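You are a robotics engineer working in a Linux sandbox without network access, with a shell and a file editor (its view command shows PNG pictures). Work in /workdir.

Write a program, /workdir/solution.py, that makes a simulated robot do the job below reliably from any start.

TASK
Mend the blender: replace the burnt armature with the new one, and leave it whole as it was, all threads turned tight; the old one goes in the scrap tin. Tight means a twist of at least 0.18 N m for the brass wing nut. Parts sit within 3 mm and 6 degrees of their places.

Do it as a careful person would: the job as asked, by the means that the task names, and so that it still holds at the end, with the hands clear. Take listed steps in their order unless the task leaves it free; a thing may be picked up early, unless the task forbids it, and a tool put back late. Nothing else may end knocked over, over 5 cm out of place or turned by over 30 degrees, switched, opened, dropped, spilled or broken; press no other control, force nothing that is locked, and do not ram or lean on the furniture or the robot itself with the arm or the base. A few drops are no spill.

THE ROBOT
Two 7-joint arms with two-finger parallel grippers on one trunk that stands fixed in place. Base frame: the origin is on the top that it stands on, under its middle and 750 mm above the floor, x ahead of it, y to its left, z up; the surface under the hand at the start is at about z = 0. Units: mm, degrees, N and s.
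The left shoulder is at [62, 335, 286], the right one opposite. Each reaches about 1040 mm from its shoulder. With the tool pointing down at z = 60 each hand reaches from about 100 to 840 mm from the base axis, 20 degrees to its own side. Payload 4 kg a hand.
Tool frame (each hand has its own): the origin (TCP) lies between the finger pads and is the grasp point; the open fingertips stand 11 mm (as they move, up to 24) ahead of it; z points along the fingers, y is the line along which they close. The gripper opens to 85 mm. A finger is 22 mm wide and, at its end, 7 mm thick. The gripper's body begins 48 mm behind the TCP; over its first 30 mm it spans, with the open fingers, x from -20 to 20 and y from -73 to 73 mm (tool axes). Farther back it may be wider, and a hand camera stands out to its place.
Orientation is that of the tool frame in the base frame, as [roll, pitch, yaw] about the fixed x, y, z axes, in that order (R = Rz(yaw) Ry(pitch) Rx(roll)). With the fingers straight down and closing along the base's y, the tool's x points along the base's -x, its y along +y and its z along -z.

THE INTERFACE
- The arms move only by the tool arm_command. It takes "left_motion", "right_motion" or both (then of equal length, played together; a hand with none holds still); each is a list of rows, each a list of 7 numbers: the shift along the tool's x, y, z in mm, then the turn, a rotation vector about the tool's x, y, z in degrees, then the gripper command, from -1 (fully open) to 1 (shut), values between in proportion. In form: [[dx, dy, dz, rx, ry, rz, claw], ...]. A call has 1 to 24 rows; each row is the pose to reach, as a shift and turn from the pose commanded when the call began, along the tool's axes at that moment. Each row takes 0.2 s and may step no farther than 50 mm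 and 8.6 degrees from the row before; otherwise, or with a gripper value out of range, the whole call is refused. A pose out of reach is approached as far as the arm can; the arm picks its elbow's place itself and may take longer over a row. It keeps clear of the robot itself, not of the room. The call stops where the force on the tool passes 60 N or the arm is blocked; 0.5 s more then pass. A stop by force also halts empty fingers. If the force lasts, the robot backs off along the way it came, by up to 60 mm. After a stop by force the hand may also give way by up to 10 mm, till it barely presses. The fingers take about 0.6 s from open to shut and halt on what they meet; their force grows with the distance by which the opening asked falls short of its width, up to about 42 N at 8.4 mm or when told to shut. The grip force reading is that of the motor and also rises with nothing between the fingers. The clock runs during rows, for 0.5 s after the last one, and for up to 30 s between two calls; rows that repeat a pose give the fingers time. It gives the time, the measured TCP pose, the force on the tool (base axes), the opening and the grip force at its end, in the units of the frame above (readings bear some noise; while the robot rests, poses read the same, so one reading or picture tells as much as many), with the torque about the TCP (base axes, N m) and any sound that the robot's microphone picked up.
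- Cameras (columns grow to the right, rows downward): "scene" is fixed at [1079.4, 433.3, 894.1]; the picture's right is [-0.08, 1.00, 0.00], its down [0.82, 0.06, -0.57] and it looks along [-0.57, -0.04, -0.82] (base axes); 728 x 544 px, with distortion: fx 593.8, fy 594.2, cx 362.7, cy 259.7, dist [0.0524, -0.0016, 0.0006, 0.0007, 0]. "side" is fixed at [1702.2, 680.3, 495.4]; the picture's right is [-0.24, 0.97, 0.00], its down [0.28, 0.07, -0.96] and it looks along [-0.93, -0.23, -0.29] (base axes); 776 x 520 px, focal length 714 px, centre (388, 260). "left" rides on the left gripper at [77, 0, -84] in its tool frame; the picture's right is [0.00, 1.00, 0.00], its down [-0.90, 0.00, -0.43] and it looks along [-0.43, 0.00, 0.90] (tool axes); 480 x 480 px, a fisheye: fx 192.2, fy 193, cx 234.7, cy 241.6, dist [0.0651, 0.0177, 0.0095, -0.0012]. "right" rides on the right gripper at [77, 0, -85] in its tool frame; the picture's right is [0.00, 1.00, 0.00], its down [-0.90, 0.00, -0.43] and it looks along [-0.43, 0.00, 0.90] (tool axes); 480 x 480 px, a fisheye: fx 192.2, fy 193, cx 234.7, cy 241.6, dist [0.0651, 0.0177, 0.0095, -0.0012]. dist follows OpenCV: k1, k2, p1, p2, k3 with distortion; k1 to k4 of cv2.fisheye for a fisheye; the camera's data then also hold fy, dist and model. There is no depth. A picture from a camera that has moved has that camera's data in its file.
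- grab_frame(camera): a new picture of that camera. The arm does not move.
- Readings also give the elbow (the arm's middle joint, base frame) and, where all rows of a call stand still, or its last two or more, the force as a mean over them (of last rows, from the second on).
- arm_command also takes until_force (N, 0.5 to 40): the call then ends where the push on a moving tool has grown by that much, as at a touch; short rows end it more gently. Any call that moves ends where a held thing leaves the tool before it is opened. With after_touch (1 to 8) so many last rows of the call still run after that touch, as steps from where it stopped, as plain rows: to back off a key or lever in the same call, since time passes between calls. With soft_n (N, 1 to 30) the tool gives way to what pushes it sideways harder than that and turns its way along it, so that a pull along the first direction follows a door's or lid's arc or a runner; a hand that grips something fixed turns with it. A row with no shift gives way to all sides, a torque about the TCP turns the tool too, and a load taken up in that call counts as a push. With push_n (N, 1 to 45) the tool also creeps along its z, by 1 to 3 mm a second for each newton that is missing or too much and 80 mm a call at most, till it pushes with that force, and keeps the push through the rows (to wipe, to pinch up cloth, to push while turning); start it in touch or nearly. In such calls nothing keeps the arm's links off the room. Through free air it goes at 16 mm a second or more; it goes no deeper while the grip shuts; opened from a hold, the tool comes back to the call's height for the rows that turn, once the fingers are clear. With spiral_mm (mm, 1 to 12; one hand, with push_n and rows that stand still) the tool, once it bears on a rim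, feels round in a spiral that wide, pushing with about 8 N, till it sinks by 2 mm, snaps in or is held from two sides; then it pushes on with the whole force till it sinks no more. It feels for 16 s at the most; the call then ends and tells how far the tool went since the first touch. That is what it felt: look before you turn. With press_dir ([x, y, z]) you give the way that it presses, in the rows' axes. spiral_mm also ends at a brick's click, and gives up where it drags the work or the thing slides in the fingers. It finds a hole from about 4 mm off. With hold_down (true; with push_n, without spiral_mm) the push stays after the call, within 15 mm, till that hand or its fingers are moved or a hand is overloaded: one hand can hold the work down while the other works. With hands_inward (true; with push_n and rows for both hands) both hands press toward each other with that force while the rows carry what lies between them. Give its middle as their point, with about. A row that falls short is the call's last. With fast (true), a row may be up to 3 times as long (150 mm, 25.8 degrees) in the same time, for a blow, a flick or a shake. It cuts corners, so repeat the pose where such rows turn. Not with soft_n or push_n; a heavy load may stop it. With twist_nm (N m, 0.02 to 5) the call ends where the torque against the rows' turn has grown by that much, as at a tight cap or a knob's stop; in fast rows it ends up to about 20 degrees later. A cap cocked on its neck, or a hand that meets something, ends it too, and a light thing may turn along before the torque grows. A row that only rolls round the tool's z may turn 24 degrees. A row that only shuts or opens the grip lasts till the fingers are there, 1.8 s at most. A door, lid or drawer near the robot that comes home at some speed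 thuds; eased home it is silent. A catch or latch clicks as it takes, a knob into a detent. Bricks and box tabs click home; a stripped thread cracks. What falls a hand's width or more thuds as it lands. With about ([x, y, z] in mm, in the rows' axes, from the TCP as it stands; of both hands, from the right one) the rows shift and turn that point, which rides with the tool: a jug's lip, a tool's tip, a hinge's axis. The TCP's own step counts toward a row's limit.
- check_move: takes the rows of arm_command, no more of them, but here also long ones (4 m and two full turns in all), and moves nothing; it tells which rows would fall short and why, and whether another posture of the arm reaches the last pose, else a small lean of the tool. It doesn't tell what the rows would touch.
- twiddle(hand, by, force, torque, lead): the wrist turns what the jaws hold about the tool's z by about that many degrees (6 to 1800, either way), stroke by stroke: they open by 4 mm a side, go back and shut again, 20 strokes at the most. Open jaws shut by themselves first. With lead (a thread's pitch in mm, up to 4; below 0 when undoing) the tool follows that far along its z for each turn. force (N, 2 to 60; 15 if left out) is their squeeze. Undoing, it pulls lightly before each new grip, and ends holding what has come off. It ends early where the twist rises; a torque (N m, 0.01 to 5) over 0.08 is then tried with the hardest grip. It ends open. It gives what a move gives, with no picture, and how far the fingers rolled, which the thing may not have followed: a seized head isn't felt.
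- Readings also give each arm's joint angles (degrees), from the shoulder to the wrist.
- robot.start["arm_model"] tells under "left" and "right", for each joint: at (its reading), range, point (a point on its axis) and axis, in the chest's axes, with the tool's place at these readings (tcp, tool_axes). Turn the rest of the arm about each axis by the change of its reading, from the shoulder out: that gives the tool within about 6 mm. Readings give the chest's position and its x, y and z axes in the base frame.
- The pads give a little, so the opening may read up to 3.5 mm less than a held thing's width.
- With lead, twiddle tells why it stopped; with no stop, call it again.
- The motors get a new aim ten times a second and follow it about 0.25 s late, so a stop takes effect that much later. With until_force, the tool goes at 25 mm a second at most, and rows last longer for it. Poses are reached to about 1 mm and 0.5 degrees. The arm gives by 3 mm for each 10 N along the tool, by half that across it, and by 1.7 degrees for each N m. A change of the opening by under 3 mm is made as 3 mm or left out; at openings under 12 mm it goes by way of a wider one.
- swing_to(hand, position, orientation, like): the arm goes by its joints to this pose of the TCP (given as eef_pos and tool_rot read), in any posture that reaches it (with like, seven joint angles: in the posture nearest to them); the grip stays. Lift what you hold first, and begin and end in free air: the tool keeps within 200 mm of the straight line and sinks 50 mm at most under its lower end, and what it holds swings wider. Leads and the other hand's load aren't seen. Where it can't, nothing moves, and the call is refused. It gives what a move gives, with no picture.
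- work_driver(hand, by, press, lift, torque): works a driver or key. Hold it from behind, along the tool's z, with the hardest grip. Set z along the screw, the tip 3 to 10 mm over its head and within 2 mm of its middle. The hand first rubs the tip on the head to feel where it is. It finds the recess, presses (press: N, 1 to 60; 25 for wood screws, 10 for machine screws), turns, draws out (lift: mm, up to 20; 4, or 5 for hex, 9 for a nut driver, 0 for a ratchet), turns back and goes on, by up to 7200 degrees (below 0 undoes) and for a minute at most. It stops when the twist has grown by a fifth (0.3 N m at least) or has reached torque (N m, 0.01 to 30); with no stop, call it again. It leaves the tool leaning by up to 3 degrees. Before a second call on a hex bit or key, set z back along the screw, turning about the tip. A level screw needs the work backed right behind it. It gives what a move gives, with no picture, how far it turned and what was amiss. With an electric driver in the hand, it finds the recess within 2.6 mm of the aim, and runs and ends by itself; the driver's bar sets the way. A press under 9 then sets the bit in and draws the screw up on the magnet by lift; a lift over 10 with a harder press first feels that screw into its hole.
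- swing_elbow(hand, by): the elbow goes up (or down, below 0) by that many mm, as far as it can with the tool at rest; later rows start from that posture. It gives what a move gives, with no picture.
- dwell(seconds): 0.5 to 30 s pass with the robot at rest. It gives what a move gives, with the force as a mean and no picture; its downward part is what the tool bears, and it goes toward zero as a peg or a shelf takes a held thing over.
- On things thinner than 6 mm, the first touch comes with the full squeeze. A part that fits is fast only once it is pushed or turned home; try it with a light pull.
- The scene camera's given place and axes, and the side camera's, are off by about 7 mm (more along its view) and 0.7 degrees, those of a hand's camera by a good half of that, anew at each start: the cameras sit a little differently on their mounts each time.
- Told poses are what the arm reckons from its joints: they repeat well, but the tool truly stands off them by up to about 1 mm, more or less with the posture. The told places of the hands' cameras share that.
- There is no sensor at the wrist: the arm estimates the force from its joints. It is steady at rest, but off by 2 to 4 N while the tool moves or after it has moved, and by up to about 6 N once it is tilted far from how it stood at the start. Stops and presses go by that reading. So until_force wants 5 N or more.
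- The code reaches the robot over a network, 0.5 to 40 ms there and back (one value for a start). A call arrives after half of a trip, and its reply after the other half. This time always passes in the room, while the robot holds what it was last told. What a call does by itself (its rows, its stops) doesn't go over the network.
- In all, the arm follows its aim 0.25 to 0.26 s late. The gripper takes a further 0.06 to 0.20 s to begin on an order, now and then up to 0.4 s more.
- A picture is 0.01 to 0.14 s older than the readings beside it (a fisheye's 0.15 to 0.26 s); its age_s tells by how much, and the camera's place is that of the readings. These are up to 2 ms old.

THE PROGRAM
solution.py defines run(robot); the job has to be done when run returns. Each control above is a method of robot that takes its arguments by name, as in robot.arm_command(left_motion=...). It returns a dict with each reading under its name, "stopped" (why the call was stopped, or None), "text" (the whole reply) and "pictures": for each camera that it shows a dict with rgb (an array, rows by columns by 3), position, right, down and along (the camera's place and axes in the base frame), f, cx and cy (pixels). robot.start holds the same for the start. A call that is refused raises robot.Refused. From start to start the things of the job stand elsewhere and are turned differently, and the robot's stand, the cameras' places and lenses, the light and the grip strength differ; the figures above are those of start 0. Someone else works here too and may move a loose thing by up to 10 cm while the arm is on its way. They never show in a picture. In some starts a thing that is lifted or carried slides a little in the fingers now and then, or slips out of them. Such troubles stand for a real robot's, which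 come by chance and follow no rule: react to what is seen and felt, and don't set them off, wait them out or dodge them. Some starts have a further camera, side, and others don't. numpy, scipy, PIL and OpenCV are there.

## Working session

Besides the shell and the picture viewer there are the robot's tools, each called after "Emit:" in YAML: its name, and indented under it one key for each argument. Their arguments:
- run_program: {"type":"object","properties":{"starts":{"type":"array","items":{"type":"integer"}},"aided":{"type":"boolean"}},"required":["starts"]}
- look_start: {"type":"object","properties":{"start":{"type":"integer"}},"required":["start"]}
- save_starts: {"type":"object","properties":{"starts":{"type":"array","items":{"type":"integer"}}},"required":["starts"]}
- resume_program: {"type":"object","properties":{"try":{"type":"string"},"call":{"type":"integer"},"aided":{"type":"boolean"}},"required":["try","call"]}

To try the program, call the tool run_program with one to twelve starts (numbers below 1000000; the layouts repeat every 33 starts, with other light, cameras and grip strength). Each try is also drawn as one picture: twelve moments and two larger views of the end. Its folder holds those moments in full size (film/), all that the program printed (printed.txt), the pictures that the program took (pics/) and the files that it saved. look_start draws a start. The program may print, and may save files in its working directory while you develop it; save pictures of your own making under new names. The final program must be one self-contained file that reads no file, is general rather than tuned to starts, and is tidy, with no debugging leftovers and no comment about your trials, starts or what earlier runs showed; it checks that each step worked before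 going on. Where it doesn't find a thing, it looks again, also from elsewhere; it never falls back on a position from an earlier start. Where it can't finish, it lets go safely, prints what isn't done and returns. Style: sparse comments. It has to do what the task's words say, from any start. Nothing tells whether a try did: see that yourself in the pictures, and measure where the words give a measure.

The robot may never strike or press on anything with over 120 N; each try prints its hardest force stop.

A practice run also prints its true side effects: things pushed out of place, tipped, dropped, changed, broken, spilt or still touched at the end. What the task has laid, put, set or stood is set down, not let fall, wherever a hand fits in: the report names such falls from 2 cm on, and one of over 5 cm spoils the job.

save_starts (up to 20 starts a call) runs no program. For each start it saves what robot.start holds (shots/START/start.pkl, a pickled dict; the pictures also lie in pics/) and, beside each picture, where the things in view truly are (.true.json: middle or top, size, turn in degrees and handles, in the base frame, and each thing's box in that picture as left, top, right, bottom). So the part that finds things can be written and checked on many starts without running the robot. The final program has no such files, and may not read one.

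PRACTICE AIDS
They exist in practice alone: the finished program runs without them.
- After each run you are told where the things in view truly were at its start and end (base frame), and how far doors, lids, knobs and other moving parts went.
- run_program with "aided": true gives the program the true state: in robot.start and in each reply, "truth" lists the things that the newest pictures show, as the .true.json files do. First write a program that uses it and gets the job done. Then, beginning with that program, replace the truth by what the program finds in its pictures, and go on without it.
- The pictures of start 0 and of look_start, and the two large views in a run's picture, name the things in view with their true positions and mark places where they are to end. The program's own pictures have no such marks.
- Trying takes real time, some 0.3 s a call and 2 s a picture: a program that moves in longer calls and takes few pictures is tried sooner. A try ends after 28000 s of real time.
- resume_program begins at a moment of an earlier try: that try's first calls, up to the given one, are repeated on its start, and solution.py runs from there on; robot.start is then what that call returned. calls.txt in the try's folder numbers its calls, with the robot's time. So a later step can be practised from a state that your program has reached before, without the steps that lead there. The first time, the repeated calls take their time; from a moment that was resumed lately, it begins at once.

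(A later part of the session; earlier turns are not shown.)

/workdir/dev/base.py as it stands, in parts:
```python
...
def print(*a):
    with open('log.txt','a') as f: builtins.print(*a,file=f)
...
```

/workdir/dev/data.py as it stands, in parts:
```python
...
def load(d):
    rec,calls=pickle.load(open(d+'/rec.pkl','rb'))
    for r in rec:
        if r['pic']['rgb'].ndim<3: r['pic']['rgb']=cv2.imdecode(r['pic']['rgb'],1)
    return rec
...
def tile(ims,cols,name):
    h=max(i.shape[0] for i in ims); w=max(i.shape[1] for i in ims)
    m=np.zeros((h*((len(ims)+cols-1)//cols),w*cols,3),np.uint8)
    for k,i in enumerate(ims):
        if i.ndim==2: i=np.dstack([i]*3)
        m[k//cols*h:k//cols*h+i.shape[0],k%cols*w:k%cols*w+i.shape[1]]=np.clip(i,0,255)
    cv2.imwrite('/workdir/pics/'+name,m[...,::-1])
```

```bash
cd /workdir && sed -n 420,900p dev/main.py
```

```text
        return self.play([leg], until_force=until_force, twist_nm=twist_nm)

    def play(self, legs, **limits):
        """Runs the legs; False if the arm was stopped or fell short."""
        aims = [self.aim]
        for leg in legs:
            aims += self.leg(aims[-1], **leg)
        limits = {name: limit for name, limit in limits.items() if limit}
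        return all(self.send(aims[i:i + 24], limits) for i in range(1, len(aims), 24))

    def send(self, aims, limits):
        start, inverse = self.aim, self.commanded_axes.T
        rows = [np.r_[inverse @ (aim.at - start.at),
                      Rotation.from_matrix(inverse @ tool_axes(aim.yaw, aim.lean)).as_rotvec(degrees=True),
                      1 - 2 * aim.opening / 85].tolist() for aim in aims]
        self.reply = self.robot.arm_command(left_motion=rows, **limits)
        self.aim = end = aims[-1]
        self.commanded_axes = tool_axes(end.yaw, end.lean)
        stopped = self.reply['stopped']
        short = 'out of reach' in self.reply['text']
        self.adrift = self.adrift or bool(stopped) or short
        arrived = not stopped and not (short and np.linalg.norm(self.position - end.at) > 2)
        if stopped and "row's line" in stopped:
            way = end.at - start.at
            self.aim = end._replace(at=start.at + way * (way @ (self.position - start.at)) / (way @ way + 1e-9))
        elif not arrived:
            self.commanded_axes = self.axes
            yaw = nearest(bearing(-self.axes[:, 0]), (start.yaw + end.yaw) / 2, 360)
            lean = Rotation.from_matrix(self.axes @ tool_axes(yaw).T).as_rotvec(degrees=True)
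            self.aim = Aim(self.position, yaw, lean if np.linalg.norm(lean - end.lean) > 1.5 else end.lean, end.opening)
        if self.load and self.read('opening') < 2:
            self.load = None
            raise Slipped()
        return arrived

    def settle(self):
        """After a stop the commanded pose is known only roughly; this makes it exact again."""
        if not self.adrift:
            return
        axes = tool_axes(self.aim.yaw, self.aim.lean)
        try:
            self.reply = self.robot.swing_to(
                hand='left', position=self.aim.at.tolist(), like=self.read('joint angles').tolist(),
                orientation=Rotation.from_matrix(axes).as_euler('xyz', degrees=True).tolist())
        except self.robot.Refused:
            return
        self.commanded_axes, self.adrift = axes, False

    def raise_elbow(self):
        try:
            self.reply = self.robot.swing_elbow(hand='left', by=200)
        except self.robot.Refused:
            return
        self.adrift = True

    def twist(self):
        return self.read('wrist_torque')[2]


class Repair:
    def __init__(self, robot):
        self.robot, self.arm = robot, Arm(robot)
        self.mount = np.zeros(6)
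        self.motor = self.tin = self.bench = None
        self.nuts = [Part('first wing nut', NUT, STUD_X), Part('second wing nut', NUT, -STUD_X)]
        self.covers = [Part('jar coupler', COUPLER), Part('water slinger', SLINGER), *self.nuts,
                       Part('top bracket', BRACKET), Part('cooling fan', FAN)]
        self.burnt, self.new = Part('burnt armature', ARMATURE), Part('new armature', ARMATURE)
        self.obstacles = {}

    def steps(self):
        return ([('find the motor', self.find_motor, ()), ('find the tin', self.find_tin, ()),
                 ('find the new armature', self.find, (self.new,))]
                + [('take off the ' + part.name, self.take_off, (part,)) for part in self.covers]
                + [('put the burnt armature in the tin', self.take_off, (self.burnt,))]
                + [('fit the ' + part.name, self.put_on, (part,)) for part in [self.new] + self.covers[::-1]])

    # Looking

    def look(self):
        arm = self.arm
        arm.settle()
        arm.go(hold=1)
        view = View(self.robot.grab_frame(camera='left')['pictures']['left'], self.mount)
        y, z = arm.read('opening') / 2, fingertip(arm.read('opening'))
        finger = (box((-12.5, 12.5), (y - 1, y + 9.5), (z + 1, z - 40)),
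                  np.r_[box((-12.5, 12.5), (y, y + 13), (z - 3,)), box((-16, 16), (y, y + 22), (z - 40,))],
                  np.r_[box((-16, 16), (y, y + 26), (z - 32,)), box((-22, 22), (0, 75), (-48, -78))])
        in_the_way = [piece * [1, side, 1] for piece in finger for side in (-1, 1)]
        if arm.load and arm.load.kind is ARMATURE:
            in_the_way.append(drum(23, 50, 110))
        for piece in in_the_way:
            view.hide(arm.position + piece @ arm.axes.T)
        return view

    def look_round(self, place, z):
        """Views from four sides, beginning with the nearest yaw."""
        middle = self.arm.middle(place)
        first = nearest(self.motor.yaw, middle + 135, 90)
        yaws = np.clip(first - np.arange(4) * 90, middle - 142, middle + 142)
        views = []
        for yaw in yaws if self.arm.aim.yaw > middle else yaws[::-1]:
            self.travel(place, yaw, z)
            views.append(self.look())
        return views

    def find_motor(self):
        self.rest_right_hand()
        home = self.arm.position
        pictures = self.robot.start['pictures'].values()
        for sweep in (0, 30, -30, None):
            found = [one for picture in pictures for one in motor_candidates(View(picture))]
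            tried = []
            for one in sorted(found, key=lambda one: -one.score):
                if one.score > 0.03 and all(apart(one.place, other) > 60 for other in tried):
                    tried.append(one.place)
                    if self.measure_motor(one):
                        return
            if sweep is not None:
                place = SHOULDER + 520 * heading(bearing(home - SHOULDER) + sweep)
                self.travel(place, self.arm.middle(place), SURVEY_Z)
                pictures = [self.look().picture, self.robot.grab_frame(camera='scene')['pictures']['scene']]
        raise Stuck('the motor is nowhere to be seen')

    def measure_motor(self, guess):
        """Fits the motor's pose from all sides, and the first time the hand camera's mount with it."""
        first = self.bench is None
        self.travel(guess.place, self.arm.middle(guess.place) + 90, SURVEY_Z)
        if first:
            self.arm.raise_elbow()
        rough = self.look().locate(PLATE, guess.place, 120, 1.5)
        if rough.score < 0.5:
            return False
        self.motor = rough._replace(yaw=nearest(rough.yaw, self.arm.middle(rough.place) if first else guess.yaw, 180))
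        high = self.look_round(rough.place, SURVEY_Z)
        plates = [view.locate(PLATE, rough.place, 30, 1) for view in high]
        marks = [(view, point, view.pixels(one.place + turn(nearest(one.yaw, self.motor.yaw, 180)) @ point))
                 for view, one in zip(high, plates) for point in BOLTS]
        trust = 1 if first else 100
        motor, mount = adjust(marks, self.motor, self.mount, trust)
        views = list(high)
        for reach in (7, 5, 3):
            for view in views:
                view.mount = mount
            marks = [mark for view in views for mark in motor_marks(view, motor, reach, self.nuts if first else ())]
            motor, mount = adjust(marks, motor, self.mount, trust)
            if motor.score > 0.7:
                return False
            if len(views) == len(high):
                views += self.look_round(motor.place, self.carry_height() - 10 * first)
        self.motor, self.mount = motor, mount
        self.survey = high
        self.bench = Bench(motor.place, high)
        return True

    def check_motor(self):
        """Whether the motor still stands where it was measured; if not, it is measured anew."""
        view = self.look()
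        errors = [np.linalg.norm(view.pixels(self.on_motor(*point)) - pixel)
                  for _, point, pixel in motor_marks(view, self.motor, 5)]
        per_mm = view.picture['f'] / view.camera()[0][2]
        if len(errors) >= 2 and np.median(errors) < 1.5 * per_mm:
            return True
        if not any(self.measure_motor(self.motor) for _ in range(2)):
            raise Stuck('the motor has moved and is not to be seen')
        return False

    def sightings(self, look, around, step, views=()):
        """Likely places of a thing on the bench: in the views at hand, then from more and more places."""
        def looks():
            yield from views
            for side in (None, 0, 180, 90, 270):
                place = around if side is None else self.motor.place + 110 * heading(self.motor.yaw + side)
                place = SHOULDER + (place - SHOULDER) * min(1, 600 / apart(place, SHOULDER))
                self.travel(place, self.arm.middle(place), max(self.carry_height(), 240))
                yield self.look()

        tried = []
        for view in looks():
            for one in view.search(look, around, 360 if views else 240, step)[:8]:
                beside_motor = np.any(np.abs((one.place - self.motor.place) @ turn(self.motor.yaw))[:2] > (75, 55))
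                fresh = all(apart(one.place, other) > 15 for other in tried)
                if self.bench.read(self.bench.top, one.place) and beside_motor and fresh:
                    tried.append(one.place)
                    yield one

    def find_tin(self):
        around, views = (self.tin.place, ()) if self.tin else (self.motor.place, self.survey)
        for one in self.sightings(TIN, around, 2, views):
            if one.score > 0.58:
                self.tin = one
                return
        raise Stuck('the scrap tin is nowhere to be seen')

    def find(self, part):
        kind = part.kind
        views = self.survey if part is self.new and part.place is None else ()
        around = at_height(self.motor.place if part.place is None else part.place, BLOCK_FLOOR * (kind is ARMATURE))
        others = [other.place for other in self.covers if other is not part and other.place is not None]
        for one in self.sightings(kind.look, around, 1, views):
            if any(apart(one.place, other) < 18 for other in others) or apart(one.place, SHOULDER) > 820:
                continue
            if apart(one.place, self.tin.place) < 50 or one.score < (0.3 if kind is NUT else 0.45):
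                continue
            toward = heading(bearing(one.place - SHOULDER))
            place = SHOULDER + toward * min(apart(one.place, SHOULDER) - 40, 660)
            self.travel(place, self.arm.middle(place), HOVER_Z)
            close = self.look().locate(kind.look, one.place, 15, 0.5)
            if close.score > (0.45 if kind is NUT else 0.6):
                self.note(part, close)
                return
        raise Stuck(f'the {part.name} is not to be seen standing on the bench')

    def note(self, part, sighting):
        part.place = sighting.place
        if part.kind.look.symmetry:
            part.yaw = nearest(sighting.yaw, part.yaw, 180)
        if part is self.new:
            part.yaw = self.motor.yaw
            self.obstacles['block'] = at_height(part.place, 0) + drum(43, 0, 45)

    def seen_in_hand(self, part, lead):
        """How far the held part is off along the tool's x, and how far it is turned in the fingers."""
        view = self.look()
        foot = self.arm.position + part.kind.grip * self.arm.axes[:, 2]
        yaw = self.arm.aim.yaw - lead
        yaws = yaw + (np.arange(-8, 8.1, 0.5) if part.kind.look.symmetry else np.zeros(1))
        one = view.match(part.kind.look, foot, yaws, 6, 0.2)
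        return ((one.place - foot) @ self.arm.axes[:, 0] if one.score > 0.4 else np.inf), one.yaw - yaw

    # Planning

    def on_motor(self, x, y, z):
        return self.motor.place + turn(self.motor.yaw) @ [x, y, z]

    def seat(self, part):
        return self.on_motor(part.offset, 0, part.kind.seat + part.kind.grip)

    def stroke(self):
        """The yaws between which the wrist turns a nut; at both, the fingers pass beside the shaft."""
        wanted = self.arm.middle(self.motor.place) - 90
        low = nearest(self.motor.yaw, wanted, 180)
        low += np.clip(wanted - low, -WING_LEAD, WING_LEAD)
        return low, low + 180

    def carry_height(self):
        return max(HOVER_Z, CARRY_Z + self.arm.load.kind.grip) if self.arm.load else HOVER_Z

    def heights(self, without):
        body = (slab(75, 55, 0, 13), slab(48, 42, 0, 92), slab(49, 15, 0, 140), drum(17, 0, 168))
        solids = [self.motor.place + piece @ turn(self.motor.yaw).T for piece in body]
        solids += [self.tin.place + slab(44, 44, 0, 82) @ turn(self.tin.yaw).T, *self.obstacles.values()]
        for part in self.covers + [self.new]:
            if part is not without and part.place is not None:
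                shape = slab(43, 13, 0, 49) if part.kind is BRACKET else drum(part.kind.radius, 0, part.kind.height)
                solids.append(part.place + shape @ turn(part.yaw).T)
        return self.bench.heights(solids)

    def free_spot(self, part, yaws, lean):
        """A bare, roomy place near the motor where the hand fits in, and the yaw for it."""
        kind, cells, heights = part.kind, self.bench.cells, self.heights(part)
        room = ndimage.distance_transform_edt(self.bench.bare & (heights < 1)) * CELL - kind.radius
        stretch = apart(cells, SHOULDER)
        merit = np.minimum(room, 40) - 0.1 * apart(cells, self.motor.place) - 0.2 * np.maximum(stretch - 600, 0)
        usable = (room > 8) & (stretch < 690) & (stretch > 280)
        spots = cells[usable][np.argsort(-merit[usable])]
        for margin in (15, 5):
            wide = widened(heights, margin)
            for spot in spots:
                for yaw in yaws:
                    poses = [tool_axes(yaw - back, lean) for back in ((0, 2 * WING_LEAD) if kind is NUT else (0,))]
                    if abs(yaw - self.arm.middle(spot)) < 125 and all(
                            self.bench.admits(wide, self.grip_point(kind, spot, axes), axes, kind.opening)
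                            for axes in poses):
                        return spot, yaw
        raise Stuck(f'there is no room on the bench for the {part.name}')

    @staticmethod
    def grip_point(kind, place, axes):
        dip = 11 * abs(axes[2, 0]) + (kind.opening / 2 + 7) * abs(axes[2, 1])
        reach = fingertip(kind.width)
        return place + UP * max(kind.grip - reach, dip + 1) - reach * axes[:, 2]

    def plan_grip(self, part):
        """Yaw and lean to take the part with: upright and with room to spare, where that can be."""
        kind, heights = part.kind, self.heights(part)
        best = part.yaw - WING_LEAD * (kind is NUT)
        yaws = sorted(best + np.arange(-360, 361, kind.look.symmetry or 15), key=lambda yaw: abs(yaw - best))
        yaws = [yaw for yaw in yaws if abs(yaw - self.arm.middle(part.place)) < 160]
        home = bearing(SHOULDER - part.place)
        for by, margin in ((0, 10), (0, 5), (8, 5), (16, 5), (0, 0), (8, 0), (16, 0), (25, 0)):
            wide = widened(heights, margin)
            for toward in (0, 45, -45, 90, -90, 135, -135, 180) if by else (0,):
                for yaw in yaws:
                    lean = leaning(home + toward, by)
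                    axes = tool_axes(yaw, lean)
                    tcp = self.grip_point(kind, part.place, axes)
                    if in_reach(tcp + 45 * UP, axes) and self.bench.admits(wide, tcp, axes, kind.opening):
                        return yaw, lean
        raise Stuck(f'the hand cannot get at the {part.name}')

    # Moving

    def rest_right_hand(self):
        start = self.robot.start
        inverse = Rotation.from_euler('xyz', start['right_tool_rot'], degrees=True).inv()
        way = inverse.apply([0, min(0, -120 - start['right_eef_pos'][1]), 0])
        self.robot.arm_command(right_motion=[[*(way * k / 12).tolist(), 0, 0, 0, -1] for k in range(1, 13)])

    def travel(self, place, yaw, z=None, lean=UPRIGHT):
        """Goes up, across over everything on the bench and down to z."""
        arm = self.arm
        end = at_height(place, self.carry_height() if z is None else z)
        if np.linalg.norm(arm.aim.at - end) < 0.01 and np.array_equal(lean, arm.aim.lean) and not arm.adrift:
            if arm.go(yaw=yaw, spin=22.5):
                return
        height = max(self.carry_height(), end[2])
        if self.bench:
            crossed = self.bench.read(self.bench.ground, np.linspace(arm.aim.at, end, 30)).max()
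            height = max(height, self.carry_height() + crossed - 150)
        for _ in range(2):
            over = [dict(at=self.above(arm.aim.at, max(height, arm.aim.at[2]), arm.aim.lean)),
                    dict(at=self.above(end, height, lean), yaw=yaw, lean=lean)]
            if arm.play(over + [dict(at=end)]):
                return
            if arm.reply['stopped']:
                break
            arm.raise_elbow()
            arm.settle()
        raise Stuck('the arm does not get through')

    @staticmethod
    def above(point, z, lean):
        """The point at height z, drawn toward the shoulder as far as the reach demands."""
        point = at_height(point, z)
        for _ in range(40):
            if not in_reach(point, tool_axes(0, lean)):
                point = point + 5 * heading(bearing(SHOULDER - point))
        return point

    def hover(self, part, yaw):
        """Brings the hand over the part's seat; yaw is a function, as the motor may have been turned."""
        for _ in range(3):
            self.travel(self.seat(part), yaw())
            if self.check_motor():
                return
        raise Stuck('the motor does not stay put')

    def grip(self, part):
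        self.arm.go(opening=0)
        return abs(self.arm.read('opening') - part.kind.width) < 2.5

    def let_go(self, part, rise):
        self.arm.load = None
        self.arm.play([dict(opening=part.kind.opening), dict(at=self.arm.aim.at + rise * UP, step=12)])

    def park(self, part):
        """Sets the held part down on a place that it sees to be bare."""
        arm, kind, lean = self.arm, part.kind, self.arm.aim.lean
        yaws = arm.aim.yaw + np.array([0] if lean.any() else [0, -90, 90, -180, 180])
        for _ in range(4):
            spot, yaw = (part.place, self.plan_grip(part)[0]) if part is self.new else self.free_spot(part, yaws, lean)
            tcp = self.grip_point(kind, spot, tool_axes(yaw, lean))
            part.yaw += yaw - arm.aim.yaw
            self.travel(tcp, yaw)
            if part is self.new or self.is_bare(spot, kind.radius):
                if arm.go(at=tcp + 60 * UP) and arm.go(at=tcp + 20 * UP, step=5, until_force=12) and part.place is None:
                    offset = self.seen_in_hand(part, WING_LEAD * (kind is NUT))[0]
                    part.bias = offset if abs(offset) < 2.5 else 0.0
                for _ in range(2):
                    arm.go(at=tcp - 4 * UP, step=3, until_force=8)
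                    if arm.position[2] < tcp[2] + 7:
                        part.place = spot
                        self.let_go(part, 35)
                        return
            self.obstacles[len(self.obstacles)] = spot + drum(kind.radius, 0, 30)
        raise Stuck(f'the {part.name} could not be set down')

    def is_bare(self, spot, radius):
        points = grid(spot, radius, 1)
        amount, clear = self.look().sample(wood, points)
        arm = self.arm
        ahead = ((points - spot) @ arm.axes[:, 0] > -8) & (apart(points, spot) < radius)
        return np.mean((amount * clear)[ahead]) > 0.8

    def pick(self, part):
        """Takes the part from the bench; gives how it is shifted and turned in the fingers."""
        arm, kind = self.arm, part.kind
        for _ in range(8):
            yaw, lean = self.plan_grip(part)
            axes = tool_axes(yaw, lean)
            near = self.grip_point(kind, part.place, axes) + UP * (48 if kind is ARMATURE else 35)
            arm.go(opening=kind.opening)
            self.travel(near, yaw, near[2], lean)
            seen = self.look().locate(kind.look, part.place, 12, 0.25)
            if seen.score < 0.55:
                self.find(part)
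                continue
            moved = apart(seen.place, part.place) > 5
            turned = nearest(seen.yaw - part.yaw, 0, 180) if kind.look.symmetry else 0
            self.note(part, seen)
            if moved or abs(turned) > 12:
                continue
            axes = tool_axes(yaw + turned, lean)
            tcp = self.grip_point(kind, part.place + part.bias * heading(yaw), axes)
            arm.go(at=at_height(tcp, near[2]), yaw=yaw + turned, hold=1)
            arm.go(at=tcp, step=5, hold=1, until_force=12)
            if arm.position[2] > tcp[2] + 2 or not (self.grip(part) or lean.any() and arm.read('opening') > 5):
                self.let_go(part, near[2] - arm.aim.at[2])
                continue
            arm.load = part
            if kind is ARMATURE:
                arm.go(at=tcp + 45 * UP, step=4)
                return 0.0, 0.0
            arm.go(at=tcp + 20 * UP, step=10)
            if not lean.any():
                offset, twisted = self.seen_in_hand(part, -WING_LEAD * (kind is NUT))
                if abs(offset - part.bias) < 2:
                    return offset - part.bias, twisted * (kind is BRACKET)
            self.park(part)
        raise Stuck(f'the {part.name} could not be picked up')

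    # Taking apart

    def take_off(self, part):
        arm, kind = self.arm, part.kind
        slipped = False
        for _ in range(4):
            arm.go(opening=kind.opening)
            self.hover(part, lambda: self.motor.yaw)
            try:
                if self.unscrew(part) if kind is NUT else self.pull_off(part):
                    arm.go(at=at_height(arm.aim.at, self.carry_height()), step=7)
                    return self.scrap(part) if part is self.burnt else self.park(part)
                self.let_go(part, HOVER_Z - arm.aim.at[2])
                if slipped and part is not self.burnt:
                    return self.find(part)
            except Slipped:
                slipped = True
        raise Stuck(f'the {part.name} does not come off')

    def pull_off(self, part):
        arm, seat = self.arm, self.seat(part)
        arm.go(at=seat, step=5, hold=1, until_force=12)
        if arm.position[2] > seat[2] + 2 or not self.grip(part):
            return False
        arm.load, part.yaw = part, arm.aim.yaw
        if part.kind is COUPLER:
            arm.go(at=seat + 24 * UP, step=2, hold=3)
            if arm.read('ft_force')[2] < -9:
                arm.go(at=seat, step=2)
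                return False
        return True

    def regrip(self, nut, z, yaw):
        """Lets go of the nut, turns the wrist back over its wings and takes it again."""
        at = at_height(self.seat(nut), z)
        self.arm.play([dict(opening=NUT.opening), dict(at=at + 17 * UP, lean=UPRIGHT, step=9, hold=1),
                       dict(yaw=yaw, spin=22.5, hold=1)])
        self.arm.go(at=at, step=5, hold=1, until_force=14)
        return self.arm.position[2] < z + 2 and self.grip(nut)

    def wings(self, nut, lift):
        """The yaw of a nut's wings on its stud, or None if it isn't there."""
        self.arm.go(opening=NUT.opening)
        self.hover(nut, lambda: nearest(self.motor.yaw + 180 * (nut.offset > 0), self.arm.middle(self.motor.place), 360))
        seen = self.look().locate(FITTED_NUT, self.on_motor(nut.offset, 0, NUT.seat + lift), 3, 0.25)
        return seen.yaw if seen.score > 0.3 else None

    def unscrew(self, nut):
        arm, lift, yaw = self.arm, 0.0, None
        for _ in range(24):
            low, high = self.stroke()
            if yaw is None:
                wings = self.wings(nut, lift)
                if wings is None:
                    return False
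                yaw = nearest(wings + WING_LEAD, low + 70, 180)
            z = self.seat(nut)[2] + lift
            if not self.regrip(nut, z, yaw):
                yaw = None
```

```bash
cd /workdir && cat dev/hooks.py dev/build.sh dev/ed.py dev/data.py; ls runs | tail -8
```

```text
# ---- development hooks ----
import pickle, builtins, traceback, time
np.set_printoptions(suppress=True, precision=1, linewidth=250)
REC=[]; CALLS=[]; STACK=[]; NOW=[0]
def log(*a):
    with open('log.txt','a') as f: builtins.print('%6.1f'%NOW[0],' '*len(STACK),*a,file=f)
def fmt(x):
    if isinstance(x,Part): return x.name
    if isinstance(x,Sighting): return '<%.2f %s %.1f>'%x
    if isinstance(x,(tuple,list)): return '('+','.join(fmt(y) for y in x[:5])+')'
    if isinstance(x,float): return '%.2f'%x
    if isinstance(x,Look): return x.colour.__name__
    if isinstance(x,View) or callable(x): return '.'
    return str(x)
def wrap(cls,name,quiet=False):
    f=getattr(cls,name)
    def g(s,*a,**k):
        d=name+' '+' '.join(x.colour.__name__ if isinstance(x,Look) else fmt(x) for x in a)
        if not quiet: log('>',d)
        mute=bool(STACK) and STACK[-1].startswith(('search','motor_'))
        STACK.append(d)
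        try: r=f(s,*a,**k)
        except Exception as e: STACK.pop(); log('EXC',name,repr(e)); raise
        STACK.pop()
        if r is not None and not mute: log('=',d if quiet else name,fmt(r))
        if name=='measure_motor': log('MOTOR',fmt(s.motor),s.mount.round(2).tolist())
        return r
    setattr(cls,name,g)
for n in 'find_motor measure_motor find_tin find park pick take_off unscrew scrap put_on insert screw_down tighten press_home withdraw recover'.split():
    if hasattr(Repair,n): wrap(Repair,n)
for n in 'check_motor seen_in_hand free_spot plan_grip plan_scrap is_bare tin_stands wings'.split():
    if hasattr(Repair,n): wrap(Repair,n,True)
for n in 'locate search'.split(): wrap(View,n,True)
class Spy:
    def __init__(s,r): s._r=r; s.start=r.start; s.Refused=r.Refused; s.last=r.start
    def __getattr__(s,n):
        def g(**k):
            r=getattr(s._r,n)(**k)
            if n=='grab_frame':
                pic=dict(r['pictures'][k['camera']]); pic['rgb']=cv2.imencode('.png',pic['rgb'])[1]; l=s.last
                REC.append(dict(tag=' / '.join(STACK),pic=pic,truth=r.get('truth'),pose=(np.array(l['left_eef_pos']),Rotation.from_euler('xyz',l['left_tool_rot'],degrees=True).as_matrix()),w=l['left_opening'],t=l['t'],mount=JOB[0].mount))
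                log('. pic',len(REC)-1)
            else:
                s.last=r; NOW[0]=r['t']; CALLS.append({a:b for a,b in r.items() if a!='pictures'})
                ex=[x for x in r['text'].split('\n') if x and not x.startswith(('t:','left_','right_','chest','left joints','right joints','stops so')) and 'as was asked' not in x and 'amount asked' not in x]
                log('. #%d'%(len(CALLS)+len(REC)),n[:5],np.array(r['left_eef_pos']),'y%.0f'%((r['left_tool_rot'][2]+180)%360-360),'F',np.array(r['left_ft_force']),'Tz',r['left_wrist_torque'][2],'w',r['left_opening'],'STOP' if r['stopped'] else '',*(['!!',ex] if ex else []))
            return r
        return g
JOB=[]
_init=Repair.__init__
def _i(s,r): JOB[:]=[s]; _init(s,r)
Repair.__init__=_i
_run=run
def run(robot):
    try: _run(Spy(robot))
    except Exception: log(traceback.format_exc()); builtins.print(traceback.format_exc()[-600:])
    finally: pickle.dump((REC,CALLS),open('rec.pkl','wb'))
#!/bin/sh
# build.sh [extra.py]: solution.py = main.py + hooks (+ extra); build.sh clean: final file
cd /workdir/dev
if [ "$1" = clean ]; then cp main.py ../solution.py; else cat main.py hooks.py "$@" > ../solution.py; fi
python -m py_compile ../solution.py
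def edit(*pairs,file='/workdir/dev/main.py'):
    s=open(file).read()
    for a,b in pairs:
        assert s.count(a)==1,(s.count(a),a)
        s=s.replace(a,b)
    open(file,'w').write(s)
def func(name,new,file='/workdir/dev/main.py'):
    import re
    s=open(file).read()
    m=list(re.finditer(r'^( *)def %s\('%name,s,re.M)); assert len(m)==1,(name,len(m)); m=m[0]
    e=re.compile(r'\n+^ {0,%d}\S'%len(m[1]),re.M).search(s,m.end())
    open(file,'w').write(s[:m.start()]+new.strip('\n')+(s[e.start():] if e else '\n'))
import pickle,glob,cv2,numpy as np
np.set_printoptions(suppress=True,precision=2,linewidth=200)
def load(d):
    rec,calls=pickle.load(open(d+'/rec.pkl','rb'))
    for r in rec:
        if r['pic']['rgb'].ndim<3: r['pic']['rgb']=cv2.imdecode(r['pic']['rgb'],1)
    return rec
def runs(pat='01[23]'): return sorted(glob.glob(f'/workdir/runs/{pat}_start*'),key=lambda d:int(d.split('start')[-1]))
def tile(ims,cols,name):
    h=max(i.shape[0] for i in ims); w=max(i.shape[1] for i in ims)
    m=np.zeros((h*((len(ims)+cols-1)//cols),w*cols,3),np.uint8)
    for k,i in enumerate(ims):
        if i.ndim==2: i=np.dstack([i]*3)
        m[k//cols*h:k//cols*h+i.shape[0],k%cols*w:k%cols*w+i.shape[1]]=np.clip(i,0,255)
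    cv2.imwrite('/workdir/pics/'+name,m[...,::-1])
013_start5
013_start6
013_start7
013_start8
013_start9
015_start15
015_start16
015_start17
```

```bash
cd /workdir && sed -n 900,1070p dev/main.py
```

```text
                yaw = None
                continue
            before = arm.position[2]
            gain = PITCH * (high - yaw) / 360
            arm.go(at=at_height(arm.aim.at, z + (4 if lift > THREAD - 0.8 else gain)), yaw=high, spin=20, hold=1)
            if arm.position[2] - before > 2.2:
                arm.load, nut.yaw = nut, high - WING_LEAD
                return True
            lift, yaw = min(lift + gain, THREAD), low
        return False

    def scrap(self, part):
        """Leans the armature into a corner of the tin, which is too short for it to lie in."""
        arm = self.arm
        for _ in range(4):
            corner, yaw, lean, rest = self.plan_scrap(part)
            self.travel(rest - 10 * heading(corner), yaw, rest[2] + 85, lean)
            if self.tin_stands():
                arm.go(at=rest + 10 * UP - 5 * heading(corner), step=5, until_force=12)
                if self.tin_stands():
                    arm.go(at=at_height(arm.aim.at, rest[2] - 8), step=2, until_force=8)
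                    if arm.position[2] < rest[2] + 16:
                        arm.load = None
                        back = -tool_axes(yaw, lean)[:, 2]
                        arm.play([dict(opening=14), dict(opening=30, hold=2), dict(at=arm.aim.at + 60 * back, step=10)])
                        self.obstacles['scrap'] = self.tin.place + drum(90, 0, 120)
                        return
            arm.go(at=at_height(arm.aim.at, rest[2] + 85), step=10)
            self.find_tin()
        raise Stuck('the burnt armature does not go into the tin')

    def plan_scrap(self, part):
        home = bearing(SHOULDER - self.tin.place)
        heights = widened(self.heights(part), 5)
        corners = [nearest(self.tin.yaw + 45 + 90 * k, home, 360) for k in range(4)]
        for corner in sorted(corners, key=lambda corner: abs(corner - home)):
            lean = leaning(corner, 32)
            yaw = nearest(corner + 45, self.arm.middle(self.tin.place), 90)
            axes = tool_axes(yaw, lean)
            rest = self.tin.place - 14 * heading(corner) + TIN_FLOOR * UP - ARMATURE.grip * axes[:, 2]
            if in_reach(rest + 85 * UP, axes) and self.bench.admits(heights, rest + 15 * UP, axes, ARMATURE.opening):
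                return corner, yaw, lean, rest
        raise Stuck('the hand cannot get at the tin')

    def tin_stands(self):
        seen = self.look().locate(TIN, self.tin.place, 25, 1)
        return seen.score > 0.4 and apart(seen.place, self.tin.place) < 9

    # Putting together

    def put_on(self, part):
        arm, kind = self.arm, part.kind
        for _ in range(5):
            try:
                shift, twisted = self.pick(part)
                held_at = arm.aim.yaw
                self.hover(part, lambda: self.stroke()[1] if kind is NUT else self.motor.yaw - twisted)
                part.yaw += arm.aim.yaw - held_at
                if self.insert(part, self.seat(part) + shift * heading(arm.aim.yaw) + THREAD * UP * (kind is NUT)):
                    break
                self.park(part)
            except Slipped:
                part.place = at_height(arm.position, part.place[2])
                arm.go(opening=kind.opening)
                self.find(part)
        else:
            raise Stuck(f'the {part.name} does not go on')
        part.place = arm.load = None
        if kind is NUT:
            self.screw_down(part)
        self.let_go(part, HOVER_Z - arm.aim.at[2])
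        if kind is COUPLER:
            self.press_home(part)

    def insert(self, part, seat):
        """Lowers the held part to its seat; where it lands on something, tries again a little aside."""
        arm, kind = self.arm, part.kind
        tip = {NUT.seat: 137, ARMATURE.seat: 90}.get(kind.seat, 158) + kind.grip
        forces, slack = ((9, 22, 22), 13) if kind is COUPLER else ((9, 14, 14), 2.2)
        nudges = [(0, 0)] + [(radius, angle) for radius in (1.3, 2.6) for angle in (0, 180, 90, 270)]
        for radius, angle in nudges:
            aim = seat + radius * heading(arm.aim.yaw + angle)
            arm.go(at=at_height(aim, tip + 6), step=12, hold=1)
            for force in forces:
                arm.go(at=aim - UP * (force * 0.3 + 1.5), step=3, until_force=force)
                if arm.position[2] < seat[2] + 1.2:
                    break
                aim = at_height(arm.position, seat[2]) if apart(arm.position, seat) < 4 else aim
            if arm.position[2] < seat[2] + slack:
                return abs(arm.read('opening') - kind.width) < 2.5
            arm.go(at=at_height(arm.aim.at, tip + 6), step=6)
            arm.settle()
        return False

    def screw_down(self, nut):
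        arm, lift, holding = self.arm, THREAD, True
        arm.go(at=at_height(arm.aim.at, arm.position[2] - 3))
        for _ in range(26):
            low, high = self.stroke()
            z = self.seat(nut)[2] + max(lift, 0)
            if not holding and not self.regrip(nut, z, high):
                wings = self.wings(nut, max(lift, 0))
                if wings is None or not self.regrip(nut, z, nearest(wings - WING_LEAD, high - 70, 180)):
                    raise Stuck(f'the {nut.name} cannot be gripped on its stud')
            holding = False
            for _ in range(12):
                if arm.go(at=arm.aim.at - UP * PITCH * (arm.aim.yaw - low) / 360, yaw=low,
                          spin=15 if lift > 0.7 else 4, twist_nm=0.6 if lift > 0.7 else 0.45):
                    break
                if self.tighten(low):
                    if lift > 2.2:
                        raise Stuck(f'the {nut.name} binds before it is home')
                    return
            lift -= PITCH / 2
        raise Stuck(f'the {nut.name} does not come tight')

    def tighten(self, low):
        """Turns on in small steps while the twist grows; False if the nut still runs free."""
        twists = []
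        while len(twists) < 16 and self.arm.aim.yaw > low - 35:
            self.arm.go(yaw=self.arm.aim.yaw - 3, spin=1.5)
            twists.append(self.arm.twist())
            if len(twists) >= 3 and np.mean(twists[-3:]) > TIGHT_NM - 0.04:
                return True
            if len(twists) >= 6 and np.mean(twists[-3:]) < 0.2:
                break
        return False

    def press_home(self, coupler):
        arm = self.arm
        top = self.on_motor(0, 0, COUPLER.seat + COUPLER.height + fingertip(0))
        arm.go(at=top + 22 * UP)
        arm.settle()
        arm.go(opening=0)
        for extra in (0, 5):
            arm.go(at=top - 14 * UP, step=1.5, until_force=36)
            arm.go(at=arm.aim.at - extra * UP, step=1, hold=2)
            proud = arm.position[2] - top[2]
            arm.go(at=top + 22 * UP, step=8)
            if proud < 1.5:
                return
        raise Stuck(f'the {coupler.name} stands {proud:.0f} mm proud of its seat')

    def withdraw(self):
        """Sets down whatever is still held and takes the hand clear."""
        arm = self.arm
        try:
            if arm.load:
                self.park(arm.load)
        except (Stuck, Slipped, self.robot.Refused):
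            if arm.load:
                arm.go(at=at_height(arm.aim.at, arm.load.kind.grip - 4), step=5, until_force=8)
        arm.load = None
        arm.go(opening=max(arm.aim.opening, min(float(arm.read('opening')) + 10, 85)))
        arm.go(at=self.above(arm.aim.at, max(arm.aim.at[2], 300), arm.aim.lean), step=15)


def run(robot):
    repair = Repair(robot)
    steps = repair.steps()
    try:
        while steps:
            _, step, arguments = steps[0]
            step(*arguments)
            steps.pop(0)
        print('The blender is mended.')
    except (Stuck, Slipped, robot.Refused) as trouble:
        print(f'Stopped: {trouble}. Not done: {"; ".join(name for name, _, _ in steps)}.')
    repair.withdraw()
```

```bash
cd /workdir && ls runs/015_start17; grep -n MOTOR runs/015_start1*/log.txt; sed -n '/take_off jar/,$p' runs/015_start17/log.txt | cut -c1-190 | head -70
```

```text
calls.txt
film
film.png
log.txt
pics
printed.txt
rec.pkl
solution.py
runs/015_start15/log.txt:63:  36.1   MOTOR <0.14 [594.6 494.4   0. ] 225.2> [1.48, -6.18, 4.18, -0.38, 0.2, 0.04]
runs/015_start16/log.txt:63:  34.4   MOTOR <0.23 [595.3 493.8   0. ] 225.0> [-0.99, -1.69, -17.03, 0.27, 0.15, -0.72]
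runs/015_start17/log.txt:59:  33.0   MOTOR <0.11 [594.5 494.9   0. ] -135.3> [1.35, -3.35, 8.38, 0.39, 0.19, 0.09]
  44.8  > take_off jar coupler
  45.9   . #34 arm_c [521.3 310.2 199.9] y-182 F [-0.1  1.9 -0.4] Tz 0.06 w 48.3 
  48.5   . #35 arm_c [594.7 494.7 200.1] y-135 F [ 0.5  0.1 -0.9] Tz 0.02 w 48.3 
  49.4    . #36 arm_c [594.7 494.8 200. ] y-135 F [ 0.4  0.1 -1.1] Tz 0.01 w 48.3 
  49.4    . pic 10
  49.4   = check_motor  True
  51.5   . #38 arm_c [594.3 495.3 169.5] y-135 F [ 0.2  1.5 -1.2] Tz -0.02 w 48.3 
  53.1   . #39 arm_c [594.3 495.2 169.5] y-135 F [ 0.2  1.4 -0.8] Tz -0.01 w 32.7 
  56.6   . #40 arm_c [594.7 495.  193.9] y-135 F [-0.9  0.7 -1.4] Tz -0.06 w 32.7 
  57.4   . #41 arm_c [594.7 494.7 199.2] y-135 F [-0.5  1.1 -0.5] Tz -0.06 w 32.7 
  57.4   > park jar coupler
  57.4    = free_spot jar coupler [-135.3 -225.3  -45.3 -315.3   44.7] [0. 0. 0.] ([654.5 394.9   0. ],-225.27)
  60.7    . #42 arm_c [654.8 395.  199.8] y-225 F [-1.   1.9  0.8] Tz 0.0 w 32.7 
  61.6     . #43 arm_c [654.8 395.  200.1] y-225 F [-1.   1.8  0.7] Tz 0.0 w 32.7 
  61.6     . pic 11
  61.6    = is_bare [654.5 394.9   0. ] 17 True
  63.2    . #45 arm_c [654.9 394.5  86.3] y-225 F [1.3 0.4 0.1] Tz -0.01 w 32.7 
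  65.3    . #46 arm_c [654.4 394.9  46.3] y-225 F [0.6 1.1 0. ] Tz 0.16 w 32.7 
  66.2     . #47 arm_c [654.4 394.8  46.4] y-225 F [ 0.5  1.  -0.2] Tz 0.16 w 32.7 
  66.2     . pic 12
  66.2    = seen_in_hand jar coupler 0.00 (5.23,0.00)
  68.1    . #49 arm_c [655.5 395.1  35.8] y-225 F [-0.1  0.4  0.7] Tz 0.02 w 32.7 STOP
  69.4    . #50 arm_c [655.1 394.8  35.8] y-225 F [-0.3  0.4  0.5] Tz 0.09 w 32.7 STOP
  69.4    = free_spot jar coupler [-135.3 -225.3  -45.3 -315.3   44.7] [0. 0. 0.] ([454.5 509.9   0. ],-225.27)
  73.6    . #51 arm_c [454.2 509.8 200.1] y-225 F [1.4 1.4 0. ] Tz -0.03 w 32.7 
  74.4     . #52 swing [454.3 509.8 199.9] y-225 F [ 1.1  1.2 -0.1] Tz -0.04 w 32.7 
  75.3     . #53 arm_c [454.5 509.7 200. ] y-225 F [ 1.1  1.2 -0.1] Tz -0.03 w 32.7 
  75.3     . pic 13
  75.3    = is_bare [454.5 509.9   0. ] 17 True
  76.9    . #55 arm_c [454.  510.   85.8] y-225 F [ 0.6  1.3 -2. ] Tz -0.06 w 32.7 
  79.0    . #56 arm_c [454.  510.   45.9] y-225 F [-0.8  0.4 -0.7] Tz 0.03 w 32.7 
  79.9     . #57 arm_c [454.4 510.   46.5] y-225 F [-0.8  0.4 -0.2] Tz 0.05 w 32.7 
  79.9     . pic 14
  79.9    = seen_in_hand jar coupler 0.00 (5.80,0.00)
  81.8    . #59 arm_c [454.7 509.8  35.7] y-225 F [-0.8  0.5 -0.1] Tz 0.02 w 32.7 STOP
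  83.0    . #60 arm_c [454.7 509.9  35.6] y-225 F [-0.9  1.2 -0.4] Tz 0.13 w 32.7 STOP
  83.0    = free_spot jar coupler [-135.3 -225.3  -45.3 -315.3   44.7] [0. 0. 0.] ([484.5 404.9   0. ],-45.27)
  88.3    . #61 arm_c [476.5 431.9 200.2] y-92 F [ 0.2  1.1 -1.1] Tz 0.03 w 32.7 
  90.2    . #62 arm_c [484.4 404.9 199.6] y-45 F [-0.6  1.2 -1.7] Tz -0.05 w 32.7 
  91.0     . #63 swing [484.6 405.1 199.9] y-45 F [-0.2  0.6 -1.8] Tz 0.03 w 32.7 
  92.0     . #64 arm_c [484.4 405.1 199.7] y-45 F [-0.2  0.5 -1.7] Tz 0.04 w 32.7 
  92.0     . pic 15
  92.0    = is_bare [484.5 404.9   0. ] 17 True
  93.7    . #66 arm_c [483.8 405.1  86.5] y-45 F [ 0.9  1.2 -1.2] Tz -0.07 w 32.7 
  95.8    . #67 arm_c [484.5 405.   45.9] y-45 F [ 0.2  0.8 -0.9] Tz 0.2 w 32.7 
  96.7     . #68 arm_c [484.6 404.9  46.3] y-45 F [ 0.2  0.6 -0.9] Tz 0.2 w 32.7 
  96.7     . pic 16
  96.7    = seen_in_hand jar coupler 0.00 (5.94,0.00)
  98.5    . #70 arm_c [484.6 404.9  35.3] y-45 F [-0.2  0.5  0.8] Tz 0.02 w 32.7 STOP
  99.6    . #71 arm_c [484.9 404.9  35.3] y-45 F [-0.7  0.7  0.4] Tz 0.02 w 32.7 STOP
  99.6    = free_spot jar coupler [-135.3 -225.3  -45.3 -315.3   44.7] [0. 0. 0.] ([414.5 444.9   0. ],-135.27)
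 104.2    . #72 arm_c [415.  445.  200.3] y-135 F [ 1.1  0.6 -0.5] Tz -0.03 w 32.7 
 105.0     . #73 swing [414.8 445.  200. ] y-135 F [ 1.1  0.6 -0.6] Tz -0.03 w 32.7 
 106.0     . #74 arm_c [414.9 445.  199.9] y-135 F [ 0.7  1.  -0.3] Tz -0.07 w 32.7 
 106.0     . pic 17
 106.0    = is_bare [414.5 444.9   0. ] 17 True
 107.7    . #76 arm_c [413.9 444.7  86.1] y-135 F [ 0.4  0.6 -0.7] Tz -0.04 w 32.7 
 109.8    . #77 arm_c [415.  444.8  46.3] y-135 F [ 0.5  1.8 -0.7] Tz 0.09 w 32.7 
 110.7     . #78 arm_c [414.9 444.7  46.2] y-135 F [ 0.6  1.7 -0.7] Tz 0.08 w 32.7 
 110.7     . pic 18
 110.7    = seen_in_hand jar coupler 0.00 (5.09,0.00)
 112.5    . #80 arm_c [414.6 445.2  35.1] y-135 F [1.  1.5 0.2] Tz -0.06 w 32.7 STOP
 113.6    . #81 arm_c [414.7 445.3  35.1] y-135 F [ 1.3  2.4 -0.1] Tz 0.03 w 32.7 STOP
 113.6   EXC park Stuck('the jar coupler could not be set down')
 113.6  EXC take_off Stuck('the jar coupler could not be set down')
 113.6  > withdraw 
 113.6   > park jar coupler
 113.6    = free_spot jar coupler [-135.3 -225.3  -45.3 -315.3   44.7] [0. 0. 0.] ([454.5 334.9   0. ],-225.27)
 118.1    . #82 arm_c [454.9 335.3 199.8] y-225 F [-0.3  0.6 -1.2] Tz -0.05 w 32.7 
 119.0     . #83 swing [454.8 335.3 199.9] y-225 F [-0.4  0.9 -1. ] Tz 0.05 w 32.7 
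```

```bash
cd /workdir/dev && cat > t14.py <<'E'
from data import *
ims=[]
for d,idx in (('015_start17',[10,11,12,14]),):
    rec=load('/workdir/runs/'+d)
    for i in idx:
        r=rec[i]; print(i,r['tag'],r['pose'][0],r['w'])
        for t in r['truth'] or []:
            if 'coupler' in t['name']: print('   ',{k:v for k,v in t.items() if k!='box'})
        ims.append(cv2.resize(r['pic']['rgb'][160:420,110:370],None,fx=2,fy=2,interpolation=cv2.INTER_CUBIC))
rec=load('/workdir/runs/015_start16')
for i,r in enumerate(rec):
    if 'put_on jar' in r['tag']:
        print(i,r['tag'],r['pose'][0],r['w'])
        for t in r['truth'] or []:
            if 'coupler' in t['name']: print('   ',{k:v for k,v in t.items() if k!='box'})
        ims.append(cv2.resize(r['pic']['rgb'][160:420,110:370],None,fx=2,fy=2,interpolation=cv2.INTER_CUBIC))
tile(ims[:12],4,'a.png')
E
python t14.py
```

```text
10 take_off jar coupler / check_motor  [594.7 494.8 200. ] 48.3
    {'name': 'black jar coupler', 'centre': [595.0, 494.0, 155.0], 'size': [33.0, 33.0, 24.0], 'yaw': 45.0, 'tilt': 0, 'foot_top_z': [143.0, 167.0]}
11 take_off jar coupler / park jar coupler / is_bare [654.5 394.9   0. ] 17 [654.8 395.  200.1] 32.7
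    {'name': 'black jar coupler', 'centre': [654.0, 396.0, 177.0], 'size': [33.0, 33.0, 24.0], 'yaw': -45.0, 'tilt': 1, 'foot_top_z': [164.0, 189.0]}
12 take_off jar coupler / park jar coupler / seen_in_hand jar coupler 0.00 [654.4 394.8  46.4] 32.7
    {'name': 'black jar coupler', 'centre': [654.0, 396.0, 23.0], 'size': [33.0, 33.0, 24.0], 'yaw': -45.0, 'tilt': 1, 'foot_top_z': [10.0, 35.0]}
14 take_off jar coupler / park jar coupler / seen_in_hand jar coupler 0.00 [454.4 510.   46.5] 32.7
    {'name': 'black jar coupler', 'centre': [454.0, 511.0, 23.0], 'size': [33.0, 33.0, 24.0], 'yaw': -45.0, 'tilt': 1, 'foot_top_z': [11.0, 35.0]}
59 put_on jar coupler / pick jar coupler [655.4 394.2  61.8] 48.0
    {'name': 'black jar coupler', 'centre': [655.0, 395.0, 12.0], 'size': [33.0, 33.0, 24.0], 'yaw': -45.0, 'tilt': 0, 'foot_top_z': [0.0, 24.0]}
60 put_on jar coupler / pick jar coupler / seen_in_hand jar coupler -0.00 [656.2 393.9  46.7] 32.7
    {'name': 'black jar coupler', 'centre': [655.0, 395.0, 32.0], 'size': [33.0, 33.0, 24.0], 'yaw': -45.0, 'tilt': 0, 'foot_top_z': [20.0, 44.0]}
61 put_on jar coupler / check_motor  [595.5 493.2 200. ] 35.7
    {'name': 'black jar coupler', 'centre': [595.0, 493.0, 225.0], 'size': [33.0, 33.0, 24.0], 'yaw': 46.0, 'tilt': 4, 'foot_top_z': [212.0, 238.0]}
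62 put_on jar coupler / park jar coupler / is_bare [655.3 393.8   0. ] 17 [655.4 393.7 200.4] 36.9
    {'name': 'black jar coupler', 'centre': [655.0, 395.0, 227.0], 'size': [33.0, 33.0, 24.0], 'yaw': -44.0, 'tilt': 4, 'foot_top_z': [214.0, 240.0]}
63 put_on jar coupler / pick jar coupler [655.3 393.9  61.8] 48.0
    {'name': 'black jar coupler', 'centre': [653.0, 394.0, 12.0], 'size': [33.0, 33.0, 24.0], 'yaw': -45.0, 'tilt': 0, 'foot_top_z': [0.0, 24.0]}
64 put_on jar coupler / pick jar coupler / seen_in_hand jar coupler -0.00 [654.  394.   46.4] 32.7
    {'name': 'black jar coupler', 'centre': [653.0, 394.0, 31.0], 'size': [33.0, 33.0, 24.0], 'yaw': -45.0, 'tilt': 0, 'foot_top_z': [19.0, 43.0]}
65 put_on jar coupler / check_motor  [595.2 493.5 199.9] 32.7
    {'name': 'black jar coupler', 'centre': [595.0, 494.0, 185.0], 'size': [33.0, 33.0, 24.0], 'yaw': 45.0, 'tilt': 0, 'foot_top_z': [173.0, 197.0]}
```

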